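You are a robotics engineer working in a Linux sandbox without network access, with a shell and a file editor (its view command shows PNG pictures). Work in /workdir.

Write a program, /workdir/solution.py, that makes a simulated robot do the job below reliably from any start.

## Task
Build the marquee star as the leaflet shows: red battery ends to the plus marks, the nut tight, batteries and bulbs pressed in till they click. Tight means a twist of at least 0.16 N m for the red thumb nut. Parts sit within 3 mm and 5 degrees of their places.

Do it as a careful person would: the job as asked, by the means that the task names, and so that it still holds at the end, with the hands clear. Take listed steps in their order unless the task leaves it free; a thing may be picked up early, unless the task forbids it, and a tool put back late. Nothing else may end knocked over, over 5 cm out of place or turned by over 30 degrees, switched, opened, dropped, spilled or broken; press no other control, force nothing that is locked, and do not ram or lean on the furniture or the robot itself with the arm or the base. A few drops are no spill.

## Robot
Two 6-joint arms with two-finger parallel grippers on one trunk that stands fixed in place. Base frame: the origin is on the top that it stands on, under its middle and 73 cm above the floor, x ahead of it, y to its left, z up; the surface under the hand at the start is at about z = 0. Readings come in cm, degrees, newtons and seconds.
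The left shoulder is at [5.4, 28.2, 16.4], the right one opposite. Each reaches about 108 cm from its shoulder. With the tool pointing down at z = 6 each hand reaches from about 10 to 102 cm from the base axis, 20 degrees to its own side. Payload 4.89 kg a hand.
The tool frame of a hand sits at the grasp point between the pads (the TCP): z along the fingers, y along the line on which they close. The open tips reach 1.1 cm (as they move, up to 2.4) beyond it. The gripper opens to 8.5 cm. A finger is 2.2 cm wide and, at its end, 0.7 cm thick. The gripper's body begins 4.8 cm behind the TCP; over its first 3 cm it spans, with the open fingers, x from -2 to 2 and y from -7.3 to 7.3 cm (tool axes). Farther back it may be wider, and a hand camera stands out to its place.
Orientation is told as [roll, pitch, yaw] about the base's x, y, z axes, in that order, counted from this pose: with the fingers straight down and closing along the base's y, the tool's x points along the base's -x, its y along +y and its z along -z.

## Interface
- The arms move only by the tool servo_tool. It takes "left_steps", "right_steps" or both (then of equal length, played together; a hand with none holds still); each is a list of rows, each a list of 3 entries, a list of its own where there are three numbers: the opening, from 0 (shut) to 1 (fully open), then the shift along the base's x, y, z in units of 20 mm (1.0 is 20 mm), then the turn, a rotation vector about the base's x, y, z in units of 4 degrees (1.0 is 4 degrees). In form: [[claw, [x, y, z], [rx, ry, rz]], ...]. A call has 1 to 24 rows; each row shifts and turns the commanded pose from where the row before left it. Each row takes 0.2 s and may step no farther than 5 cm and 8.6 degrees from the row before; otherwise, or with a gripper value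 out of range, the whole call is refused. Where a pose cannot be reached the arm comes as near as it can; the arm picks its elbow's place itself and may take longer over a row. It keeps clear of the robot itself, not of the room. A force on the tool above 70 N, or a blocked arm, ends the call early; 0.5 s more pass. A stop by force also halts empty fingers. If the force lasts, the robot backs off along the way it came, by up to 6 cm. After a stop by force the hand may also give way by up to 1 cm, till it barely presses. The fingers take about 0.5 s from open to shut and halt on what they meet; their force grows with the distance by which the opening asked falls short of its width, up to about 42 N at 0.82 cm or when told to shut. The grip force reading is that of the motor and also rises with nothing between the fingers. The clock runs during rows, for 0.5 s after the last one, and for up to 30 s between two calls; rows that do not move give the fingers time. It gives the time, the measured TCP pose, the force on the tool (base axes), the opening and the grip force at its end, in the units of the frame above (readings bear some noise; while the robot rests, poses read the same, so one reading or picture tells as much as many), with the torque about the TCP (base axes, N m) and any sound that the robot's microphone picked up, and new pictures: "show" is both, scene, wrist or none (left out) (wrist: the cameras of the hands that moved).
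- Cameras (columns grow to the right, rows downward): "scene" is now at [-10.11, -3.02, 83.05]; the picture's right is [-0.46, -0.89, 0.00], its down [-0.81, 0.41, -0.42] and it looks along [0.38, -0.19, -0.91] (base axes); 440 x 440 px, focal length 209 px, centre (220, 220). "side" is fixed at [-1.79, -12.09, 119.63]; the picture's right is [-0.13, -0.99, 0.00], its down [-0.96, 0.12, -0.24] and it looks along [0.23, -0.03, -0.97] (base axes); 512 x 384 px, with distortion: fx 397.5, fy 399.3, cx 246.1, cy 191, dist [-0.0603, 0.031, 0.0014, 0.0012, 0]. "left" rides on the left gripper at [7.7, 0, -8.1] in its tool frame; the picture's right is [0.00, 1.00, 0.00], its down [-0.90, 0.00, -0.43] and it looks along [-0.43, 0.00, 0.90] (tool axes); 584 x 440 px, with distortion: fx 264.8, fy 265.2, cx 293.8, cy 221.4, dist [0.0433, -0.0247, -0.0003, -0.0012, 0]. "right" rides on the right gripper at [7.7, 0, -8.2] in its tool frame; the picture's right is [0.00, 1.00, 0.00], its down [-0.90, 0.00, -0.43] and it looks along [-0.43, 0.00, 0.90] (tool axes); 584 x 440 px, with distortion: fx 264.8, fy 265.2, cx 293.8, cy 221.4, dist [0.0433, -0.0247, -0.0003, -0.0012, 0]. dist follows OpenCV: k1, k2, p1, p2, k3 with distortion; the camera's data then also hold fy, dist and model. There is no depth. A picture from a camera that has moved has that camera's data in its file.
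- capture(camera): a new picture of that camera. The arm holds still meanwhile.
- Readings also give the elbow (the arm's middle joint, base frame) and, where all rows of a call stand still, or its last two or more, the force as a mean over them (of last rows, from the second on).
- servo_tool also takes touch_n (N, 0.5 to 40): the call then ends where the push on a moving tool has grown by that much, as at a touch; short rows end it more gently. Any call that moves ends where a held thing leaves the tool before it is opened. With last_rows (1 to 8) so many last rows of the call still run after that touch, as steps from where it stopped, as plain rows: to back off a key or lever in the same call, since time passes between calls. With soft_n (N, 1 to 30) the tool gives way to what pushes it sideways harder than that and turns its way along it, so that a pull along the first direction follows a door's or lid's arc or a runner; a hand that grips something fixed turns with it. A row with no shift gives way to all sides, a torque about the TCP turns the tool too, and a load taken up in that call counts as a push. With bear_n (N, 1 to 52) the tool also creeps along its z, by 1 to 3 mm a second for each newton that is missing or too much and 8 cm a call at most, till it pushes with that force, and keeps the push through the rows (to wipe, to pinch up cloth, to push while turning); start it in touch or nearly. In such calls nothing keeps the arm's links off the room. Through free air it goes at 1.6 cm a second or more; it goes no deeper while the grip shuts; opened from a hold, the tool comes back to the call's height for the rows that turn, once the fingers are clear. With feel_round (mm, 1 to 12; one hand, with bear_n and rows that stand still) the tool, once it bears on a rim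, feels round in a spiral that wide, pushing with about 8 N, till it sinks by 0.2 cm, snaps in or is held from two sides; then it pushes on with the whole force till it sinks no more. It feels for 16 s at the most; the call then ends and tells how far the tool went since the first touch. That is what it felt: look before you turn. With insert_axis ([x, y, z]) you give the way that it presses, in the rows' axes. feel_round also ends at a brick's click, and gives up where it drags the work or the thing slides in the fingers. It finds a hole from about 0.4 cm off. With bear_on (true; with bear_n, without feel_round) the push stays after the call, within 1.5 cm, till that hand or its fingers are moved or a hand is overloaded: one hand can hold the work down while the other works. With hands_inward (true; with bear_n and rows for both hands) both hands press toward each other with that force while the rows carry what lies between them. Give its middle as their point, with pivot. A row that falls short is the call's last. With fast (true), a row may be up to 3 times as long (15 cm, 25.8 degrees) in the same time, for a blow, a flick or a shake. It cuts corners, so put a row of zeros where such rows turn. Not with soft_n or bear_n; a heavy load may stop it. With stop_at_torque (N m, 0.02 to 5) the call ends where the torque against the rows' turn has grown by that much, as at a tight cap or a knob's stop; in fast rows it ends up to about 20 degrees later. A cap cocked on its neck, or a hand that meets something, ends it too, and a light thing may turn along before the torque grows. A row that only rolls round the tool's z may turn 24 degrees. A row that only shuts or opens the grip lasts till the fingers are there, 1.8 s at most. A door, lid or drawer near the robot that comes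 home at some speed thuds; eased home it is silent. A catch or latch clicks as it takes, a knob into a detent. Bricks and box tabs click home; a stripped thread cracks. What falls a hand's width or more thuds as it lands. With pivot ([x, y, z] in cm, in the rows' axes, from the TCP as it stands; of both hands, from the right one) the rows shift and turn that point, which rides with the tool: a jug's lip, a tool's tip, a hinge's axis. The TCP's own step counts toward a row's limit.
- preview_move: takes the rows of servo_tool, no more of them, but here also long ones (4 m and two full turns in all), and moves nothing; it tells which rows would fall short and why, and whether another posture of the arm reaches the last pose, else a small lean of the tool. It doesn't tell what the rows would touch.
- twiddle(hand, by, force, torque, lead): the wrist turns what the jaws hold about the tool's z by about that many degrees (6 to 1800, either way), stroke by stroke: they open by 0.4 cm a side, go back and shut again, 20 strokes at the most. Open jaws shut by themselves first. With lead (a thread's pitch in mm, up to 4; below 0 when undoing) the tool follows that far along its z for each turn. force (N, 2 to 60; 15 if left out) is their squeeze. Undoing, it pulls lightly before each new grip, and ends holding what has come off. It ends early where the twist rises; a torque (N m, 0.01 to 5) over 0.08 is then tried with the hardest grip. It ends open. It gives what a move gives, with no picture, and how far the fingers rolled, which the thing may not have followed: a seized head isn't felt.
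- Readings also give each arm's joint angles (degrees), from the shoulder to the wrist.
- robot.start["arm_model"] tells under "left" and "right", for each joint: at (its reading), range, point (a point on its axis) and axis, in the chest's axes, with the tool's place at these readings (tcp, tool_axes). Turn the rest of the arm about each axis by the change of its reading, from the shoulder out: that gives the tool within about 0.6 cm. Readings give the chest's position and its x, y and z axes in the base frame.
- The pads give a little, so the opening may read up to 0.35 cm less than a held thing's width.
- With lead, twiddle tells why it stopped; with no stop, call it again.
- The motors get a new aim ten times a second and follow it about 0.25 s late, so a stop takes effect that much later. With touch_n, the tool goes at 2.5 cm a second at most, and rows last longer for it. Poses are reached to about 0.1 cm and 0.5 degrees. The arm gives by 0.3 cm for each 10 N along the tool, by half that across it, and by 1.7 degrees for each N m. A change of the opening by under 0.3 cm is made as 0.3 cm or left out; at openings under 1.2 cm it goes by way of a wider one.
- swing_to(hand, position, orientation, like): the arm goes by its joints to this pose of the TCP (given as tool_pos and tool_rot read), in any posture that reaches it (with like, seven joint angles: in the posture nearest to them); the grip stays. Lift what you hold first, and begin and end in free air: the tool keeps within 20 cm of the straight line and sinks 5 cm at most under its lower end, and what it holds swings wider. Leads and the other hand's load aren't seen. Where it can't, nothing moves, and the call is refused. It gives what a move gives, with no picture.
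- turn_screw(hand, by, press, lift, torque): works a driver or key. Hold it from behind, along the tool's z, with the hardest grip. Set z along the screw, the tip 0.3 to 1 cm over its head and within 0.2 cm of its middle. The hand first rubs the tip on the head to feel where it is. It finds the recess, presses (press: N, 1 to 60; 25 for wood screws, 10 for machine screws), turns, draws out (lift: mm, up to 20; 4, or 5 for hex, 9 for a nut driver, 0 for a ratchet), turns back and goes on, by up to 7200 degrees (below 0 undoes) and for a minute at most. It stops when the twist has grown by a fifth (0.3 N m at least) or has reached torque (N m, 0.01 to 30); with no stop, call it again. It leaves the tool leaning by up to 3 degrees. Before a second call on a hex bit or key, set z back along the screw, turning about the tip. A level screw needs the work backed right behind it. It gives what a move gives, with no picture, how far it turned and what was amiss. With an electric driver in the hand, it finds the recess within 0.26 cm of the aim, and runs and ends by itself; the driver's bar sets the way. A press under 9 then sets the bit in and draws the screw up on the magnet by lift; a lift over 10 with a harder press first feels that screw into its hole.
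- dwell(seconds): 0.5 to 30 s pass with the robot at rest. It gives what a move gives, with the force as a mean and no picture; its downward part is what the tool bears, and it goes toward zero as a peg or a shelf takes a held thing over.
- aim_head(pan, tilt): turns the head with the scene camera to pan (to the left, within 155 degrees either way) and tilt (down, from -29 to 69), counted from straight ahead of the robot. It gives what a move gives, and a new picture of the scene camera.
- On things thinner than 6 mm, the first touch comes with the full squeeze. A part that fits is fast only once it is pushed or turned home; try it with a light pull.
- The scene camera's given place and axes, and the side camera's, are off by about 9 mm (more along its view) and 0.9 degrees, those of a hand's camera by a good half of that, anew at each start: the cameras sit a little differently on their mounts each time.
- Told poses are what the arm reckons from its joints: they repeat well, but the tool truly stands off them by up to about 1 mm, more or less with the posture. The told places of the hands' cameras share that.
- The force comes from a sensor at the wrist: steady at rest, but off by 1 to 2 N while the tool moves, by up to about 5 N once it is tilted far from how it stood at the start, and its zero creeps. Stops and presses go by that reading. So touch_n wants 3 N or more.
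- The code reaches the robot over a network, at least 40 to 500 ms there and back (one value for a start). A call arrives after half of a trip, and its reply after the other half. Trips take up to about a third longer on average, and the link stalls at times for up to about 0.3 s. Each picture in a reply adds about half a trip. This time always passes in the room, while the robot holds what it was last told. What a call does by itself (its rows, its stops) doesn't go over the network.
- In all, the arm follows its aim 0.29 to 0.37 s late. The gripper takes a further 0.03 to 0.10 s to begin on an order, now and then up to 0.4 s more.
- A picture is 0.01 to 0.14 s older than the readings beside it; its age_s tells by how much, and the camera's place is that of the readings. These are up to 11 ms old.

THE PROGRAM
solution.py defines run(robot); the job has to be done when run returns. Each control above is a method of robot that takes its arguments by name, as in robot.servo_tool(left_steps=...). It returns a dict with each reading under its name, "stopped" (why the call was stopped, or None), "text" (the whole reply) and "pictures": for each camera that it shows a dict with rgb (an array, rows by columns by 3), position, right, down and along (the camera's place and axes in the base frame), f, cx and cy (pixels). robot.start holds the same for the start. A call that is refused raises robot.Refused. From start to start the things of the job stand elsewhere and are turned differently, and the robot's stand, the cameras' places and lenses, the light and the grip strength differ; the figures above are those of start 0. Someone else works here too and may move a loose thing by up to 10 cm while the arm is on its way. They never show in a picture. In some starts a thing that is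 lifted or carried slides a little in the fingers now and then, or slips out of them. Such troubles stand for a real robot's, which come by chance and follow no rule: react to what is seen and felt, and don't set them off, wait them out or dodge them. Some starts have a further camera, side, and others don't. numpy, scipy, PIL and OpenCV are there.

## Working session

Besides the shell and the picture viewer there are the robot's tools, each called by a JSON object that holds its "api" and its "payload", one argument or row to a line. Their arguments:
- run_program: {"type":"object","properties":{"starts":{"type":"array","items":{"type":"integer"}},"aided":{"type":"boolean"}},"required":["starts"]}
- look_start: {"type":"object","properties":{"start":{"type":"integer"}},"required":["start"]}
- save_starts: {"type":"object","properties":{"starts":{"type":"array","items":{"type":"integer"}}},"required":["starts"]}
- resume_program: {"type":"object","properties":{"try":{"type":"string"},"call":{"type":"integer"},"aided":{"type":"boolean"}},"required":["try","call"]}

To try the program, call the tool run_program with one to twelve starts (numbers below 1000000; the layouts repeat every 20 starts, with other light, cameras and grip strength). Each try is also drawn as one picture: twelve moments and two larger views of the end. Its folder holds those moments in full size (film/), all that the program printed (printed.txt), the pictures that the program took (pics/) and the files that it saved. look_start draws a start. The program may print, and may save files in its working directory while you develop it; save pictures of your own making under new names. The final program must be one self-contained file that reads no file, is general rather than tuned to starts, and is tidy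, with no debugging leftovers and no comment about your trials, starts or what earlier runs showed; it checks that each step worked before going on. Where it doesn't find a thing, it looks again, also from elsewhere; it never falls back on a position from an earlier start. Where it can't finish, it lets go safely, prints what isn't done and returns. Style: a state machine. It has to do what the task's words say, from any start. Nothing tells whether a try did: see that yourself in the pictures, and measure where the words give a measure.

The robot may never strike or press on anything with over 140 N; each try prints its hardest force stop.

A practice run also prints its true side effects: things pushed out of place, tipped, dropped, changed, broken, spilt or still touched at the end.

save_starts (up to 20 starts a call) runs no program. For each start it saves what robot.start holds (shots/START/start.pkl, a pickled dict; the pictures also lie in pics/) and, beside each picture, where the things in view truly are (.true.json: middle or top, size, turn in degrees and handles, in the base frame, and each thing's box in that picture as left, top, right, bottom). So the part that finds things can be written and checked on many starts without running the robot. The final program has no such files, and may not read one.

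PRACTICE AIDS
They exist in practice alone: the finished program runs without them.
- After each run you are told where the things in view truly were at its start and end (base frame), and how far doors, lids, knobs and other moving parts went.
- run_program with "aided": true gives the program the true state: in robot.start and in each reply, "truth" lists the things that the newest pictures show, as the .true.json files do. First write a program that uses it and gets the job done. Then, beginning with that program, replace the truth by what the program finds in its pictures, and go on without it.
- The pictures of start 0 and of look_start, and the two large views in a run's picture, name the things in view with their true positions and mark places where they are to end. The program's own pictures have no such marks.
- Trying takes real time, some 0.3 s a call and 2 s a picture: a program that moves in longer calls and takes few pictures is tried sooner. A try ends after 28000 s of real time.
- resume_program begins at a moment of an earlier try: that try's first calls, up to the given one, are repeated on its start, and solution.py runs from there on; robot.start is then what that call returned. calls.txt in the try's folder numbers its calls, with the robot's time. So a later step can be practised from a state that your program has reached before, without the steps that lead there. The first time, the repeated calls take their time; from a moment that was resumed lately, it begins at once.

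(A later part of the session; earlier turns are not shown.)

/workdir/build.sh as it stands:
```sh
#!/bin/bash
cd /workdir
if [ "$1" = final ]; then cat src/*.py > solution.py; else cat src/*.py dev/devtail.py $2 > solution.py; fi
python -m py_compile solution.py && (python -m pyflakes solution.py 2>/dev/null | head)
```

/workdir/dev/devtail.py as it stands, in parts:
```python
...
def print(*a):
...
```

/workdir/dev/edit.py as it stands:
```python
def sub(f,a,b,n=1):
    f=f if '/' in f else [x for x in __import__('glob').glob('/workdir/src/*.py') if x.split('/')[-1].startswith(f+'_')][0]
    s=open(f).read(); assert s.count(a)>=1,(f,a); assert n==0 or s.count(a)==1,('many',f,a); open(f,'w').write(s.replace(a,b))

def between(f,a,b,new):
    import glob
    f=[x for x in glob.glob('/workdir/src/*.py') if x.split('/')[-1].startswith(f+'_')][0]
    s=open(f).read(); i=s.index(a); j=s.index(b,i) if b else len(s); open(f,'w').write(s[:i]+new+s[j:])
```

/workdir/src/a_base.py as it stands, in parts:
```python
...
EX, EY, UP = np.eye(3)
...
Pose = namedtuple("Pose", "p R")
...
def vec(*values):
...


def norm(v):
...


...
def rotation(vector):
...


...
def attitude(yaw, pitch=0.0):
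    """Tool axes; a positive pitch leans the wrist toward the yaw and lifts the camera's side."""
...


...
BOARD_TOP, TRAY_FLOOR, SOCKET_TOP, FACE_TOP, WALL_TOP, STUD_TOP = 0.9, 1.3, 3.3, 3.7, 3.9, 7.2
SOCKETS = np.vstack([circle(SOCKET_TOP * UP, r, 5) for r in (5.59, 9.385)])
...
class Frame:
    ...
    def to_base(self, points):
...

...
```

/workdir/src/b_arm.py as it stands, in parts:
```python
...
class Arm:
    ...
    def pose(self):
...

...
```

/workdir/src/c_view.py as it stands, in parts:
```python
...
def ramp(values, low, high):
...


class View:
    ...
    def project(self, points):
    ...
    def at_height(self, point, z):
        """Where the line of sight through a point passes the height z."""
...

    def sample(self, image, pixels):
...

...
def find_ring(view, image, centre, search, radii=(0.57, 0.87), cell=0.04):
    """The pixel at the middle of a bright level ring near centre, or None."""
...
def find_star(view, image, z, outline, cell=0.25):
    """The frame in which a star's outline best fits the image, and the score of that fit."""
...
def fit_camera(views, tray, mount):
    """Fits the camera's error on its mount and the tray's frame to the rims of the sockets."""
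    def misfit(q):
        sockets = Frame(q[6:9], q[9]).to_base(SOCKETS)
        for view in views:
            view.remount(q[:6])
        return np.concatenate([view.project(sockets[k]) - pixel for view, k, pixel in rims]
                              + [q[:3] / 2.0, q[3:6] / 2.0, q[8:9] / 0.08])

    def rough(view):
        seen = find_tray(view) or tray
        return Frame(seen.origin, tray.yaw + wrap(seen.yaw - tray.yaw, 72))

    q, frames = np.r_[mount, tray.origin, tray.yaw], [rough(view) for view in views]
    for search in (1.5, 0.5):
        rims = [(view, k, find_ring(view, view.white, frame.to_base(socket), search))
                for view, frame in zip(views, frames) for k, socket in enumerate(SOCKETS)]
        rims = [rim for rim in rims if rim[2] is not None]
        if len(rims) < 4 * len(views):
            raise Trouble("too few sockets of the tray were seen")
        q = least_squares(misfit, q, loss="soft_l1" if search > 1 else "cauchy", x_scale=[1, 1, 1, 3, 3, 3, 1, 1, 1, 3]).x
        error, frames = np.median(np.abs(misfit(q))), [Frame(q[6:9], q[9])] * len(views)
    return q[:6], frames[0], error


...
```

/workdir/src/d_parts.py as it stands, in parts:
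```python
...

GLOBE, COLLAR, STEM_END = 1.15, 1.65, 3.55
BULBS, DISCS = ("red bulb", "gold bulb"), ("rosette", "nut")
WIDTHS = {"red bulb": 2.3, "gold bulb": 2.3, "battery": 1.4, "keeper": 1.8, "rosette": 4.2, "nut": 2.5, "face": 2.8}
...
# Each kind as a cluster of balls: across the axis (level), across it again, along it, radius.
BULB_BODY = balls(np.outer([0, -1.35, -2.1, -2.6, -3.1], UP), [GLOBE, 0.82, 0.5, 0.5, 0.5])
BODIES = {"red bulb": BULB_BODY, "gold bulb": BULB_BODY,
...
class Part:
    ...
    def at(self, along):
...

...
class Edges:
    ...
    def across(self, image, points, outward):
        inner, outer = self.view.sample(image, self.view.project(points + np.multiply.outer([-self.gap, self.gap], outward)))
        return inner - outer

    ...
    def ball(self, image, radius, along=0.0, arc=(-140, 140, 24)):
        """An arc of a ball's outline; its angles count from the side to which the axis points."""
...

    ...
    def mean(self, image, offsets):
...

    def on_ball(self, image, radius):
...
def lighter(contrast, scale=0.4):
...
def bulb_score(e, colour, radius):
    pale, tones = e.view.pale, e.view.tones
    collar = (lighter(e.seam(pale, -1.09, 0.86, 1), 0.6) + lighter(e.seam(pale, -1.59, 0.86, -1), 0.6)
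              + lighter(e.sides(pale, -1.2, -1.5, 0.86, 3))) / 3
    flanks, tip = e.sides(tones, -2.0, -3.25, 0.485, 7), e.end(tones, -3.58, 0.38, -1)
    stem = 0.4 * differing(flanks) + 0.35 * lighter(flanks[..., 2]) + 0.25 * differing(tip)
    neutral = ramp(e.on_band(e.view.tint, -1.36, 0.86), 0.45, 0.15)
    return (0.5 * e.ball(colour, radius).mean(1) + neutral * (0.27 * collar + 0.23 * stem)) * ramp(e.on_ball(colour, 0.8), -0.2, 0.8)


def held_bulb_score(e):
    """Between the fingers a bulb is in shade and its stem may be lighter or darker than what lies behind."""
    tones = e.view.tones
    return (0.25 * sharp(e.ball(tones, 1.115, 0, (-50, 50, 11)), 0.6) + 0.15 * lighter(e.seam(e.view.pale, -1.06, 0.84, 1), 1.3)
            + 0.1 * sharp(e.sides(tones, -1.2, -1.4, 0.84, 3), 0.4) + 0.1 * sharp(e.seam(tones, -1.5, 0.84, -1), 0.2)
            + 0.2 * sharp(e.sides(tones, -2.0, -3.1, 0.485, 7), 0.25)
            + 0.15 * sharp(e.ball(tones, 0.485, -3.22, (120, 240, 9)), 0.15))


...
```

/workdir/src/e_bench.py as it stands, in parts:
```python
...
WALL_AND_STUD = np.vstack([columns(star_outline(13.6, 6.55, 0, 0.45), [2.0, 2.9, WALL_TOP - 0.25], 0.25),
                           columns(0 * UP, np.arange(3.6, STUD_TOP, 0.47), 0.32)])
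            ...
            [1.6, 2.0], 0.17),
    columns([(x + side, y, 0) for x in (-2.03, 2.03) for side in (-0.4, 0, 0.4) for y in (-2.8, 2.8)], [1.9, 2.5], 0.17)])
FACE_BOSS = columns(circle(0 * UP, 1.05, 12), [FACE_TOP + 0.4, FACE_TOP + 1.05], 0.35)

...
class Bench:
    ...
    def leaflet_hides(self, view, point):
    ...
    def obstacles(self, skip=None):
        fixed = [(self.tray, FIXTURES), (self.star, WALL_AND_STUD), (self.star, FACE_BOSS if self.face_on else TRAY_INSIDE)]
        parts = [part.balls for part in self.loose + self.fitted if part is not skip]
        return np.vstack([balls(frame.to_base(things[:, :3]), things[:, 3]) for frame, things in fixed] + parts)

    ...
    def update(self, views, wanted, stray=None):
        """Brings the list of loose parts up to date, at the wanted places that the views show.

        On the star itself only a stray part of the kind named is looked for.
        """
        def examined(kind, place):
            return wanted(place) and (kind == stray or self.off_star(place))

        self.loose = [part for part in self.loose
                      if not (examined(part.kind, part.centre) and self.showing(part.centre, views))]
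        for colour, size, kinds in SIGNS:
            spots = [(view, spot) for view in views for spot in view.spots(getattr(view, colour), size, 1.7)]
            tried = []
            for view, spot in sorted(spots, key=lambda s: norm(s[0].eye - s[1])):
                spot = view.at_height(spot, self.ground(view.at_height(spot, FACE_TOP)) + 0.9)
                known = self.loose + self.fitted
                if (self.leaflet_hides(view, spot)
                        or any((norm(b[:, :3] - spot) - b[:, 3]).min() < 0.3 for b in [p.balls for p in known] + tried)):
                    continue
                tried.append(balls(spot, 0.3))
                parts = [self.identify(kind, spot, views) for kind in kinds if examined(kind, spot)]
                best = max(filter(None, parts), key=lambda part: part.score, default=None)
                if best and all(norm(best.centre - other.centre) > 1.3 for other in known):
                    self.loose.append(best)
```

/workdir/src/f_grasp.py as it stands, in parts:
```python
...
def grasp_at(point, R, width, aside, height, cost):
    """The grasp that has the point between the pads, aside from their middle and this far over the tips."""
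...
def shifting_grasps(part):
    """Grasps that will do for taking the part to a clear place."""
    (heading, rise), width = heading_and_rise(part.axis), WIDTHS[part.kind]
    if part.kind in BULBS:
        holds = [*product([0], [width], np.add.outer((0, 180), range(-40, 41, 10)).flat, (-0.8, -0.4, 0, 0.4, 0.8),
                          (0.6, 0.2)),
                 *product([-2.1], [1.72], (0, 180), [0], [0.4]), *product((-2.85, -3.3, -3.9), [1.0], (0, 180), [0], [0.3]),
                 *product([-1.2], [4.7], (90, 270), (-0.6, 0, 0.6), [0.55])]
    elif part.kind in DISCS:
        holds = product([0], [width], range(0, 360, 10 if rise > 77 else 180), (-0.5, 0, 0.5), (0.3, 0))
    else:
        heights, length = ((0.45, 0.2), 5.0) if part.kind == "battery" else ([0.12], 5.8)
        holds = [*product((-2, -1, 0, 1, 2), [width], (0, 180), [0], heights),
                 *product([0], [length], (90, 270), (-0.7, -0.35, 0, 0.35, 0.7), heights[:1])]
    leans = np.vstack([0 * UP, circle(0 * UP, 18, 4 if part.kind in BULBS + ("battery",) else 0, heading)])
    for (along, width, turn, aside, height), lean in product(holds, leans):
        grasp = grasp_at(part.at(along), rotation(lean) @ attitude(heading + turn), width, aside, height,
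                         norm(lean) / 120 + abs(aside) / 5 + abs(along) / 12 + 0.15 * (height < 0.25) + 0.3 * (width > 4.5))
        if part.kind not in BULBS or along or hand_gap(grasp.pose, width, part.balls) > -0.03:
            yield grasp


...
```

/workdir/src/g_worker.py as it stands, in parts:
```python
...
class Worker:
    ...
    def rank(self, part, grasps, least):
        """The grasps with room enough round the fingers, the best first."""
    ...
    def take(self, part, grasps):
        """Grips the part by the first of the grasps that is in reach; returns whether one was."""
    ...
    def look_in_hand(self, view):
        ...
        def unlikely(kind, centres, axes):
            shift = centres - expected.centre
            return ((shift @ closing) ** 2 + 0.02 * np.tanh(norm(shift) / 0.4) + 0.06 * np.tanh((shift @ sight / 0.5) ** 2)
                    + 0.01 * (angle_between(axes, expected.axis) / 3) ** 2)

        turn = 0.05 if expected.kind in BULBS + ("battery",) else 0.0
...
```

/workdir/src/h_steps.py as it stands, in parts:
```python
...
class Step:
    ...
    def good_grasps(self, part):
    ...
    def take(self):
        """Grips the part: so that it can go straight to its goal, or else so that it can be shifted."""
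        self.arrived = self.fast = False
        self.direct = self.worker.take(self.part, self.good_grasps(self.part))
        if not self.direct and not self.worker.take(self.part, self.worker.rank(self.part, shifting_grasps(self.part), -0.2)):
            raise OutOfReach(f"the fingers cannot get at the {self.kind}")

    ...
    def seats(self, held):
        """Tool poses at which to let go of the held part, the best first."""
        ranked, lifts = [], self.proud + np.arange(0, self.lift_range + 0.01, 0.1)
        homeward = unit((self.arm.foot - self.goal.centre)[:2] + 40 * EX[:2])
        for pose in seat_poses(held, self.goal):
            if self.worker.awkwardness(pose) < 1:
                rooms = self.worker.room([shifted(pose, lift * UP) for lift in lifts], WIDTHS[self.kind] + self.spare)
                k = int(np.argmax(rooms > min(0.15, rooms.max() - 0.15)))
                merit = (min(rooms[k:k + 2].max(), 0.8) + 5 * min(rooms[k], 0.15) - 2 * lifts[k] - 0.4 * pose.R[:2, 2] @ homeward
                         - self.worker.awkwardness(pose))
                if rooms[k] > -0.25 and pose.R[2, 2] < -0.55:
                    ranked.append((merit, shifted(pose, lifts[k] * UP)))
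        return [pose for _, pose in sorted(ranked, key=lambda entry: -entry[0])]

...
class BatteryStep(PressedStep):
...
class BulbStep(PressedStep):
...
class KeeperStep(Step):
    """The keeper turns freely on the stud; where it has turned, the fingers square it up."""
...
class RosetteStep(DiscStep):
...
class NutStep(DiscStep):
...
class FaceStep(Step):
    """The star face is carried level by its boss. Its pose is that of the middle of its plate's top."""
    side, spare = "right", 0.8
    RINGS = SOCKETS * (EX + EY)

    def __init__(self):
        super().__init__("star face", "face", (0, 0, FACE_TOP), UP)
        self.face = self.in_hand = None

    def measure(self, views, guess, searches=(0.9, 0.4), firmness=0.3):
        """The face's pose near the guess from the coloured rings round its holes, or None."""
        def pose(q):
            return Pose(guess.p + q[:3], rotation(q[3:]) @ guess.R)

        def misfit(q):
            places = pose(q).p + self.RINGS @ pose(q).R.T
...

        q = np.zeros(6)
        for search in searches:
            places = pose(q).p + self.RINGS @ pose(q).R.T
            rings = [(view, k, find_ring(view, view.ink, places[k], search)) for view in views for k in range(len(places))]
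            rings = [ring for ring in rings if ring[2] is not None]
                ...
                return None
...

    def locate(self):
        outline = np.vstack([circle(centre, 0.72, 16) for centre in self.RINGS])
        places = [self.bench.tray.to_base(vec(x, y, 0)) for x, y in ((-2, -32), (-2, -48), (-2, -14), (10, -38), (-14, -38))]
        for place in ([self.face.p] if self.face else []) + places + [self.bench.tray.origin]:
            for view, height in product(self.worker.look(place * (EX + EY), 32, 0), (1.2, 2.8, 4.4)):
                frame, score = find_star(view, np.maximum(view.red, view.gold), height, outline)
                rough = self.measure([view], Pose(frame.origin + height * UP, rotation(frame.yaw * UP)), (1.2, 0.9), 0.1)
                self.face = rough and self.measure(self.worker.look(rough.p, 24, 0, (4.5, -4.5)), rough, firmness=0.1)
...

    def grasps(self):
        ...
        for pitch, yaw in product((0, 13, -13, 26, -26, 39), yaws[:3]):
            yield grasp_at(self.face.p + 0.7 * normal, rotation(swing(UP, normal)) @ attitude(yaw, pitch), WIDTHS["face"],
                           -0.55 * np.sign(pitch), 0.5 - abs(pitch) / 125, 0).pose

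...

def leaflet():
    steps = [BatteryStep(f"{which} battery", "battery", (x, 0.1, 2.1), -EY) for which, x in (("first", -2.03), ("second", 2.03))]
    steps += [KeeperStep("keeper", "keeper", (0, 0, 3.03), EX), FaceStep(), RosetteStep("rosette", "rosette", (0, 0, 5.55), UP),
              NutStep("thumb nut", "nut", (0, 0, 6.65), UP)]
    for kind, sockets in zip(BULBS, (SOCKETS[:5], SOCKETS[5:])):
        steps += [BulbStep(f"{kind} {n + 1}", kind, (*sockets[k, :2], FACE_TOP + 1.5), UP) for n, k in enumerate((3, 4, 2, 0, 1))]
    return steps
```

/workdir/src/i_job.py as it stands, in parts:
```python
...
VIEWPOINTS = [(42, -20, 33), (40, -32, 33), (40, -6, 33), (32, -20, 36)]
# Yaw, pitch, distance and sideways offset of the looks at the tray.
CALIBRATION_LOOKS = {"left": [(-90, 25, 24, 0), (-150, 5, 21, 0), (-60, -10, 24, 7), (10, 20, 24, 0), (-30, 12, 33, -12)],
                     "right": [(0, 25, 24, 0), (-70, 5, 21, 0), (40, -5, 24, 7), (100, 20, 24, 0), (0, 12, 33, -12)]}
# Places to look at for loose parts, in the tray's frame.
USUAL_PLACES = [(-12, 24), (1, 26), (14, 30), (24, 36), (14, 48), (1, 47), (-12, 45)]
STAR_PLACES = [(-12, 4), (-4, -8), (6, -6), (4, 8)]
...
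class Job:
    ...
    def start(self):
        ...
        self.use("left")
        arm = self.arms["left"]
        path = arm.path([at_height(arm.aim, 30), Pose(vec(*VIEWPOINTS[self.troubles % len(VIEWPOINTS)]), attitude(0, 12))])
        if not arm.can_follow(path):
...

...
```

```bash
cd /workdir; cp -r src src_bak21; cat > dev/e.py <<'E'
from edit import *
sub('c','''        q = least_squares(misfit, q, loss="soft_l1" if search > 1 else "cauchy", x_scale''','''        q = least_squares(misfit, q, loss=loss, x_scale''')
sub('c','    for search in (1.5, 0.5):','    for search, loss in ((1.5, "soft_l1"), (0.5, "cauchy")):')
sub('d','''        inner, outer = self.view.sample(image, self.view.project(points + np.multiply.outer([-self.gap, self.gap], outward)))''',
'''        pairs = points + np.multiply.outer([-self.gap, self.gap], outward)
        inner, outer = self.view.sample(image, self.view.project(pairs))''')
sub('d','''    return (0.5 * e.ball(colour, radius).mean(1) + neutral * (0.27 * collar + 0.23 * stem)) * ramp(e.on_ball(colour, 0.8), -0.2, 0.8)''',
'''    coloured = ramp(e.on_ball(colour, 0.8), -0.2, 0.8)
    return coloured * (0.5 * e.ball(colour, radius).mean(1) + neutral * (0.27 * collar + 0.23 * stem))''')
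sub('d','''(-50, 50, 11)), 0.6) + 0.15 * lighter(''','''(-50, 50, 11)), 0.6)
            + 0.15 * lighter(''')
sub('d','GLOBE, COLLAR, STEM_END = 1.15, 1.65, 3.55\n','')
sub('d','[GLOBE, 0.82','[1.15, 0.82')
sub('e','''for y in (-2.8, 2.8)], [1.9, 2.5], 0.17)])''','''for y in (-2.8, 2.8)],
            [1.9, 2.5], 0.17)])''')
sub('e','''(self.star, WALL_AND_STUD), (self.star, FACE_BOSS''','''(self.star, WALL_AND_STUD),
                 (self.star, FACE_BOSS''')
sub('e','''                if (self.leaflet_hides(view, spot)
                        or any((norm(b[:, :3] - spot) - b[:, 3]).min() < 0.3 for b in [p.balls for p in known] + tried)):
''','''                taken = [part.balls for part in known] + tried
                if self.leaflet_hides(view, spot) or any((norm(b[:, :3] - spot) - b[:, 3]).min() < 0.3 for b in taken):
''')
sub('f','''[0], [0.4]), *product((-2.85''','''[0], [0.4]),
                 *product((-2.85''')
sub('f','''        grasp = grasp_at(part.at(along), rotation(lean) @ attitude(heading + turn), width, aside, height,
                         norm(lean) / 120 + abs(aside) / 5 + abs(along) / 12 + 0.15 * (height < 0.25) + 0.3 * (width > 4.5))''',
'''        cost = norm(lean) / 120 + abs(aside) / 5 + abs(along) / 12 + 0.15 * (height < 0.25) + 0.3 * (width > 4.5)
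        grasp = grasp_at(part.at(along), rotation(lean) @ attitude(heading + turn), width, aside, height, cost)''')
sub('f','''    """Grasps that will do for taking the part to a clear place."""''','''    """Grasps that will do for taking the part to a clear place.

    A hold is: the place along the part, the width there, the turn of the hand, and the place on the pads.
    """''')
sub('g','''0.02 * np.tanh(norm(shift) / 0.4) + 0.06 * np.tanh((shift @ sight / 0.5) ** 2)
''','''0.02 * np.tanh(norm(shift) / 0.4)
                    + 0.06 * np.tanh((shift @ sight / 0.5) ** 2)
''')
sub('h','''        self.direct = self.worker.take(self.part, self.good_grasps(self.part))
        if not self.direct and not self.worker.take(self.part, self.worker.rank(self.part, shifting_grasps(self.part), -0.2)):''',
'''        worker, part = self.worker, self.part
        self.direct = worker.take(part, self.good_grasps(part))
        if not self.direct and not worker.take(part, worker.rank(part, shifting_grasps(part), -0.2)):''')
sub('h',''' - 2 * lifts[k] - 0.4 * pose.R[:2, 2] @ homeward
                         - self.worker''',''' - 2 * lifts[k]
                         - 0.4 * pose.R[:2, 2] @ homeward - self.worker''')
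sub('h','''            rings = [(view, k, find_ring(view, view.ink, places[k], search)) for view in views for k in range(len(places))]''',
'''            rings = [(view, k, find_ring(view, view.ink, place, search))
                     for view in views for k, place in enumerate(places)]''')
sub('h','''        places = [self.bench.tray.to_base(vec(x, y, 0)) for x, y in ((-2, -32), (-2, -48), (-2, -14), (10, -38), (-14, -38))]
        for place in ([self.face.p] if self.face else []) + places + [self.bench.tray.origin]:''',
'''        places = [self.bench.tray.to_base(vec(x, y, 0)) for x, y in self.PLACES]
        for place in ([self.face.p] if self.face else []) + places:''')
sub('h','''    RINGS = SOCKETS * (EX + EY)
''','''    RINGS = SOCKETS * (EX + EY)
    PLACES = [(-2, -32), (-2, -48), (-2, -14), (10, -38), (-14, -38), (0, 0)]    # to look at, in the tray's frame
''')
sub('h','''                frame, score = find_star(view, np.maximum(view.red, view.gold), height, outline)
                rough = self.measure([view], Pose(frame.origin + height * UP, rotation(frame.yaw * UP)), (1.2, 0.9), 0.1)''',
'''                frame, _ = find_star(view, np.maximum(view.red, view.gold), height, outline)
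                guess = Pose(frame.origin + height * UP, rotation(frame.yaw * UP))
                rough = self.measure([view], guess, (1.2, 0.9), 0.1)''')
sub('h','''attitude(yaw, pitch), WIDTHS["face"],
                           -0.55''','''attitude(yaw, pitch),
                           WIDTHS["face"], -0.55''')
between('h','def leaflet():',None,'''def leaflet():
    """The steps in the leaflet's order, with their goals in the star's frame. The plus marks lie toward -y."""
    steps = [BatteryStep("first battery", "battery", (-2.03, 0.1, 2.1), -EY),
             BatteryStep("second battery", "battery", (2.03, 0.1, 2.1), -EY),
             KeeperStep("keeper", "keeper", (0, 0, 3.03), EX),
             FaceStep(),
             RosetteStep("rosette", "rosette", (0, 0, 5.55), UP),
             NutStep("thumb nut", "nut", (0, 0, 6.65), UP)]
    for kind, sockets in zip(BULBS, (SOCKETS[:5], SOCKETS[5:])):
        steps += [BulbStep(f"{kind} {n + 1}", kind, (*sockets[k, :2], FACE_TOP + 1.5), UP)
                  for n, k in enumerate((3, 4, 2, 0, 1))]
    return steps


''')
between('i','CALIBRATION_LOOKS = {','# Places to look at','''CALIBRATION_LOOKS = {
    "left": [(-90, 25, 24, 0), (-150, 5, 21, 0), (-60, -10, 24, 7), (10, 20, 24, 0), (-30, 12, 33, -12)],
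    "right": [(0, 25, 24, 0), (-70, 5, 21, 0), (40, -5, 24, 7), (100, 20, 24, 0), (0, 12, 33, -12)]}
''')
sub('i','''        arm = self.arms["left"]
        path = arm.path([at_height(arm.aim, 30), Pose(vec(*VIEWPOINTS[self.troubles % len(VIEWPOINTS)]), attitude(0, 12))])''',
'''        arm, viewpoint = self.arms["left"], vec(*VIEWPOINTS[self.troubles % len(VIEWPOINTS)])
        path = arm.path([at_height(arm.aim, 30), Pose(viewpoint, attitude(0, 12))])''')
E
python dev/e.py; ./build.sh; awk 'length>120 {print FILENAME":"FNR": "$0}' src/*.py; cat > dev/undefined.py <<'E'
import ast,builtins,glob,symtable
s=''.join(open(f).read() for f in sorted(glob.glob('/workdir/src/*.py')))
top=symtable.symtable(s,'x','exec'); known={x.get_name() for x in top.get_symbols() if x.is_assigned() or x.is_imported()}|set(dir(builtins))
def walk(t):
    for x in t.get_symbols():
        if x.is_global() and x.is_referenced() and x.get_name() not in known: print('undefined',x.get_name(),t.get_name())
        if t.get_type()=='function' and x.is_local() and x.is_assigned() and not x.is_referenced() and not t.get_children() and x.get_name()!='_': print('unused',x.get_name(),t.get_name())
    for c in t.get_children(): walk(c)
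walk(top)
E
python dev/undefined.py
```

```text
unused claw rows
unused g beige
unused sockets misfit
unused marks redness
unused rims white_balance
unused along keeper_edges
unused across keeper_edges
unused centre clearance
unused across clearance
unused axis clearance
unused upright seat_poses
unused pose look
unused tray hold_board
unused place touch_top
unused places misfit
unused kind leaflet
unused sockets leaflet
```

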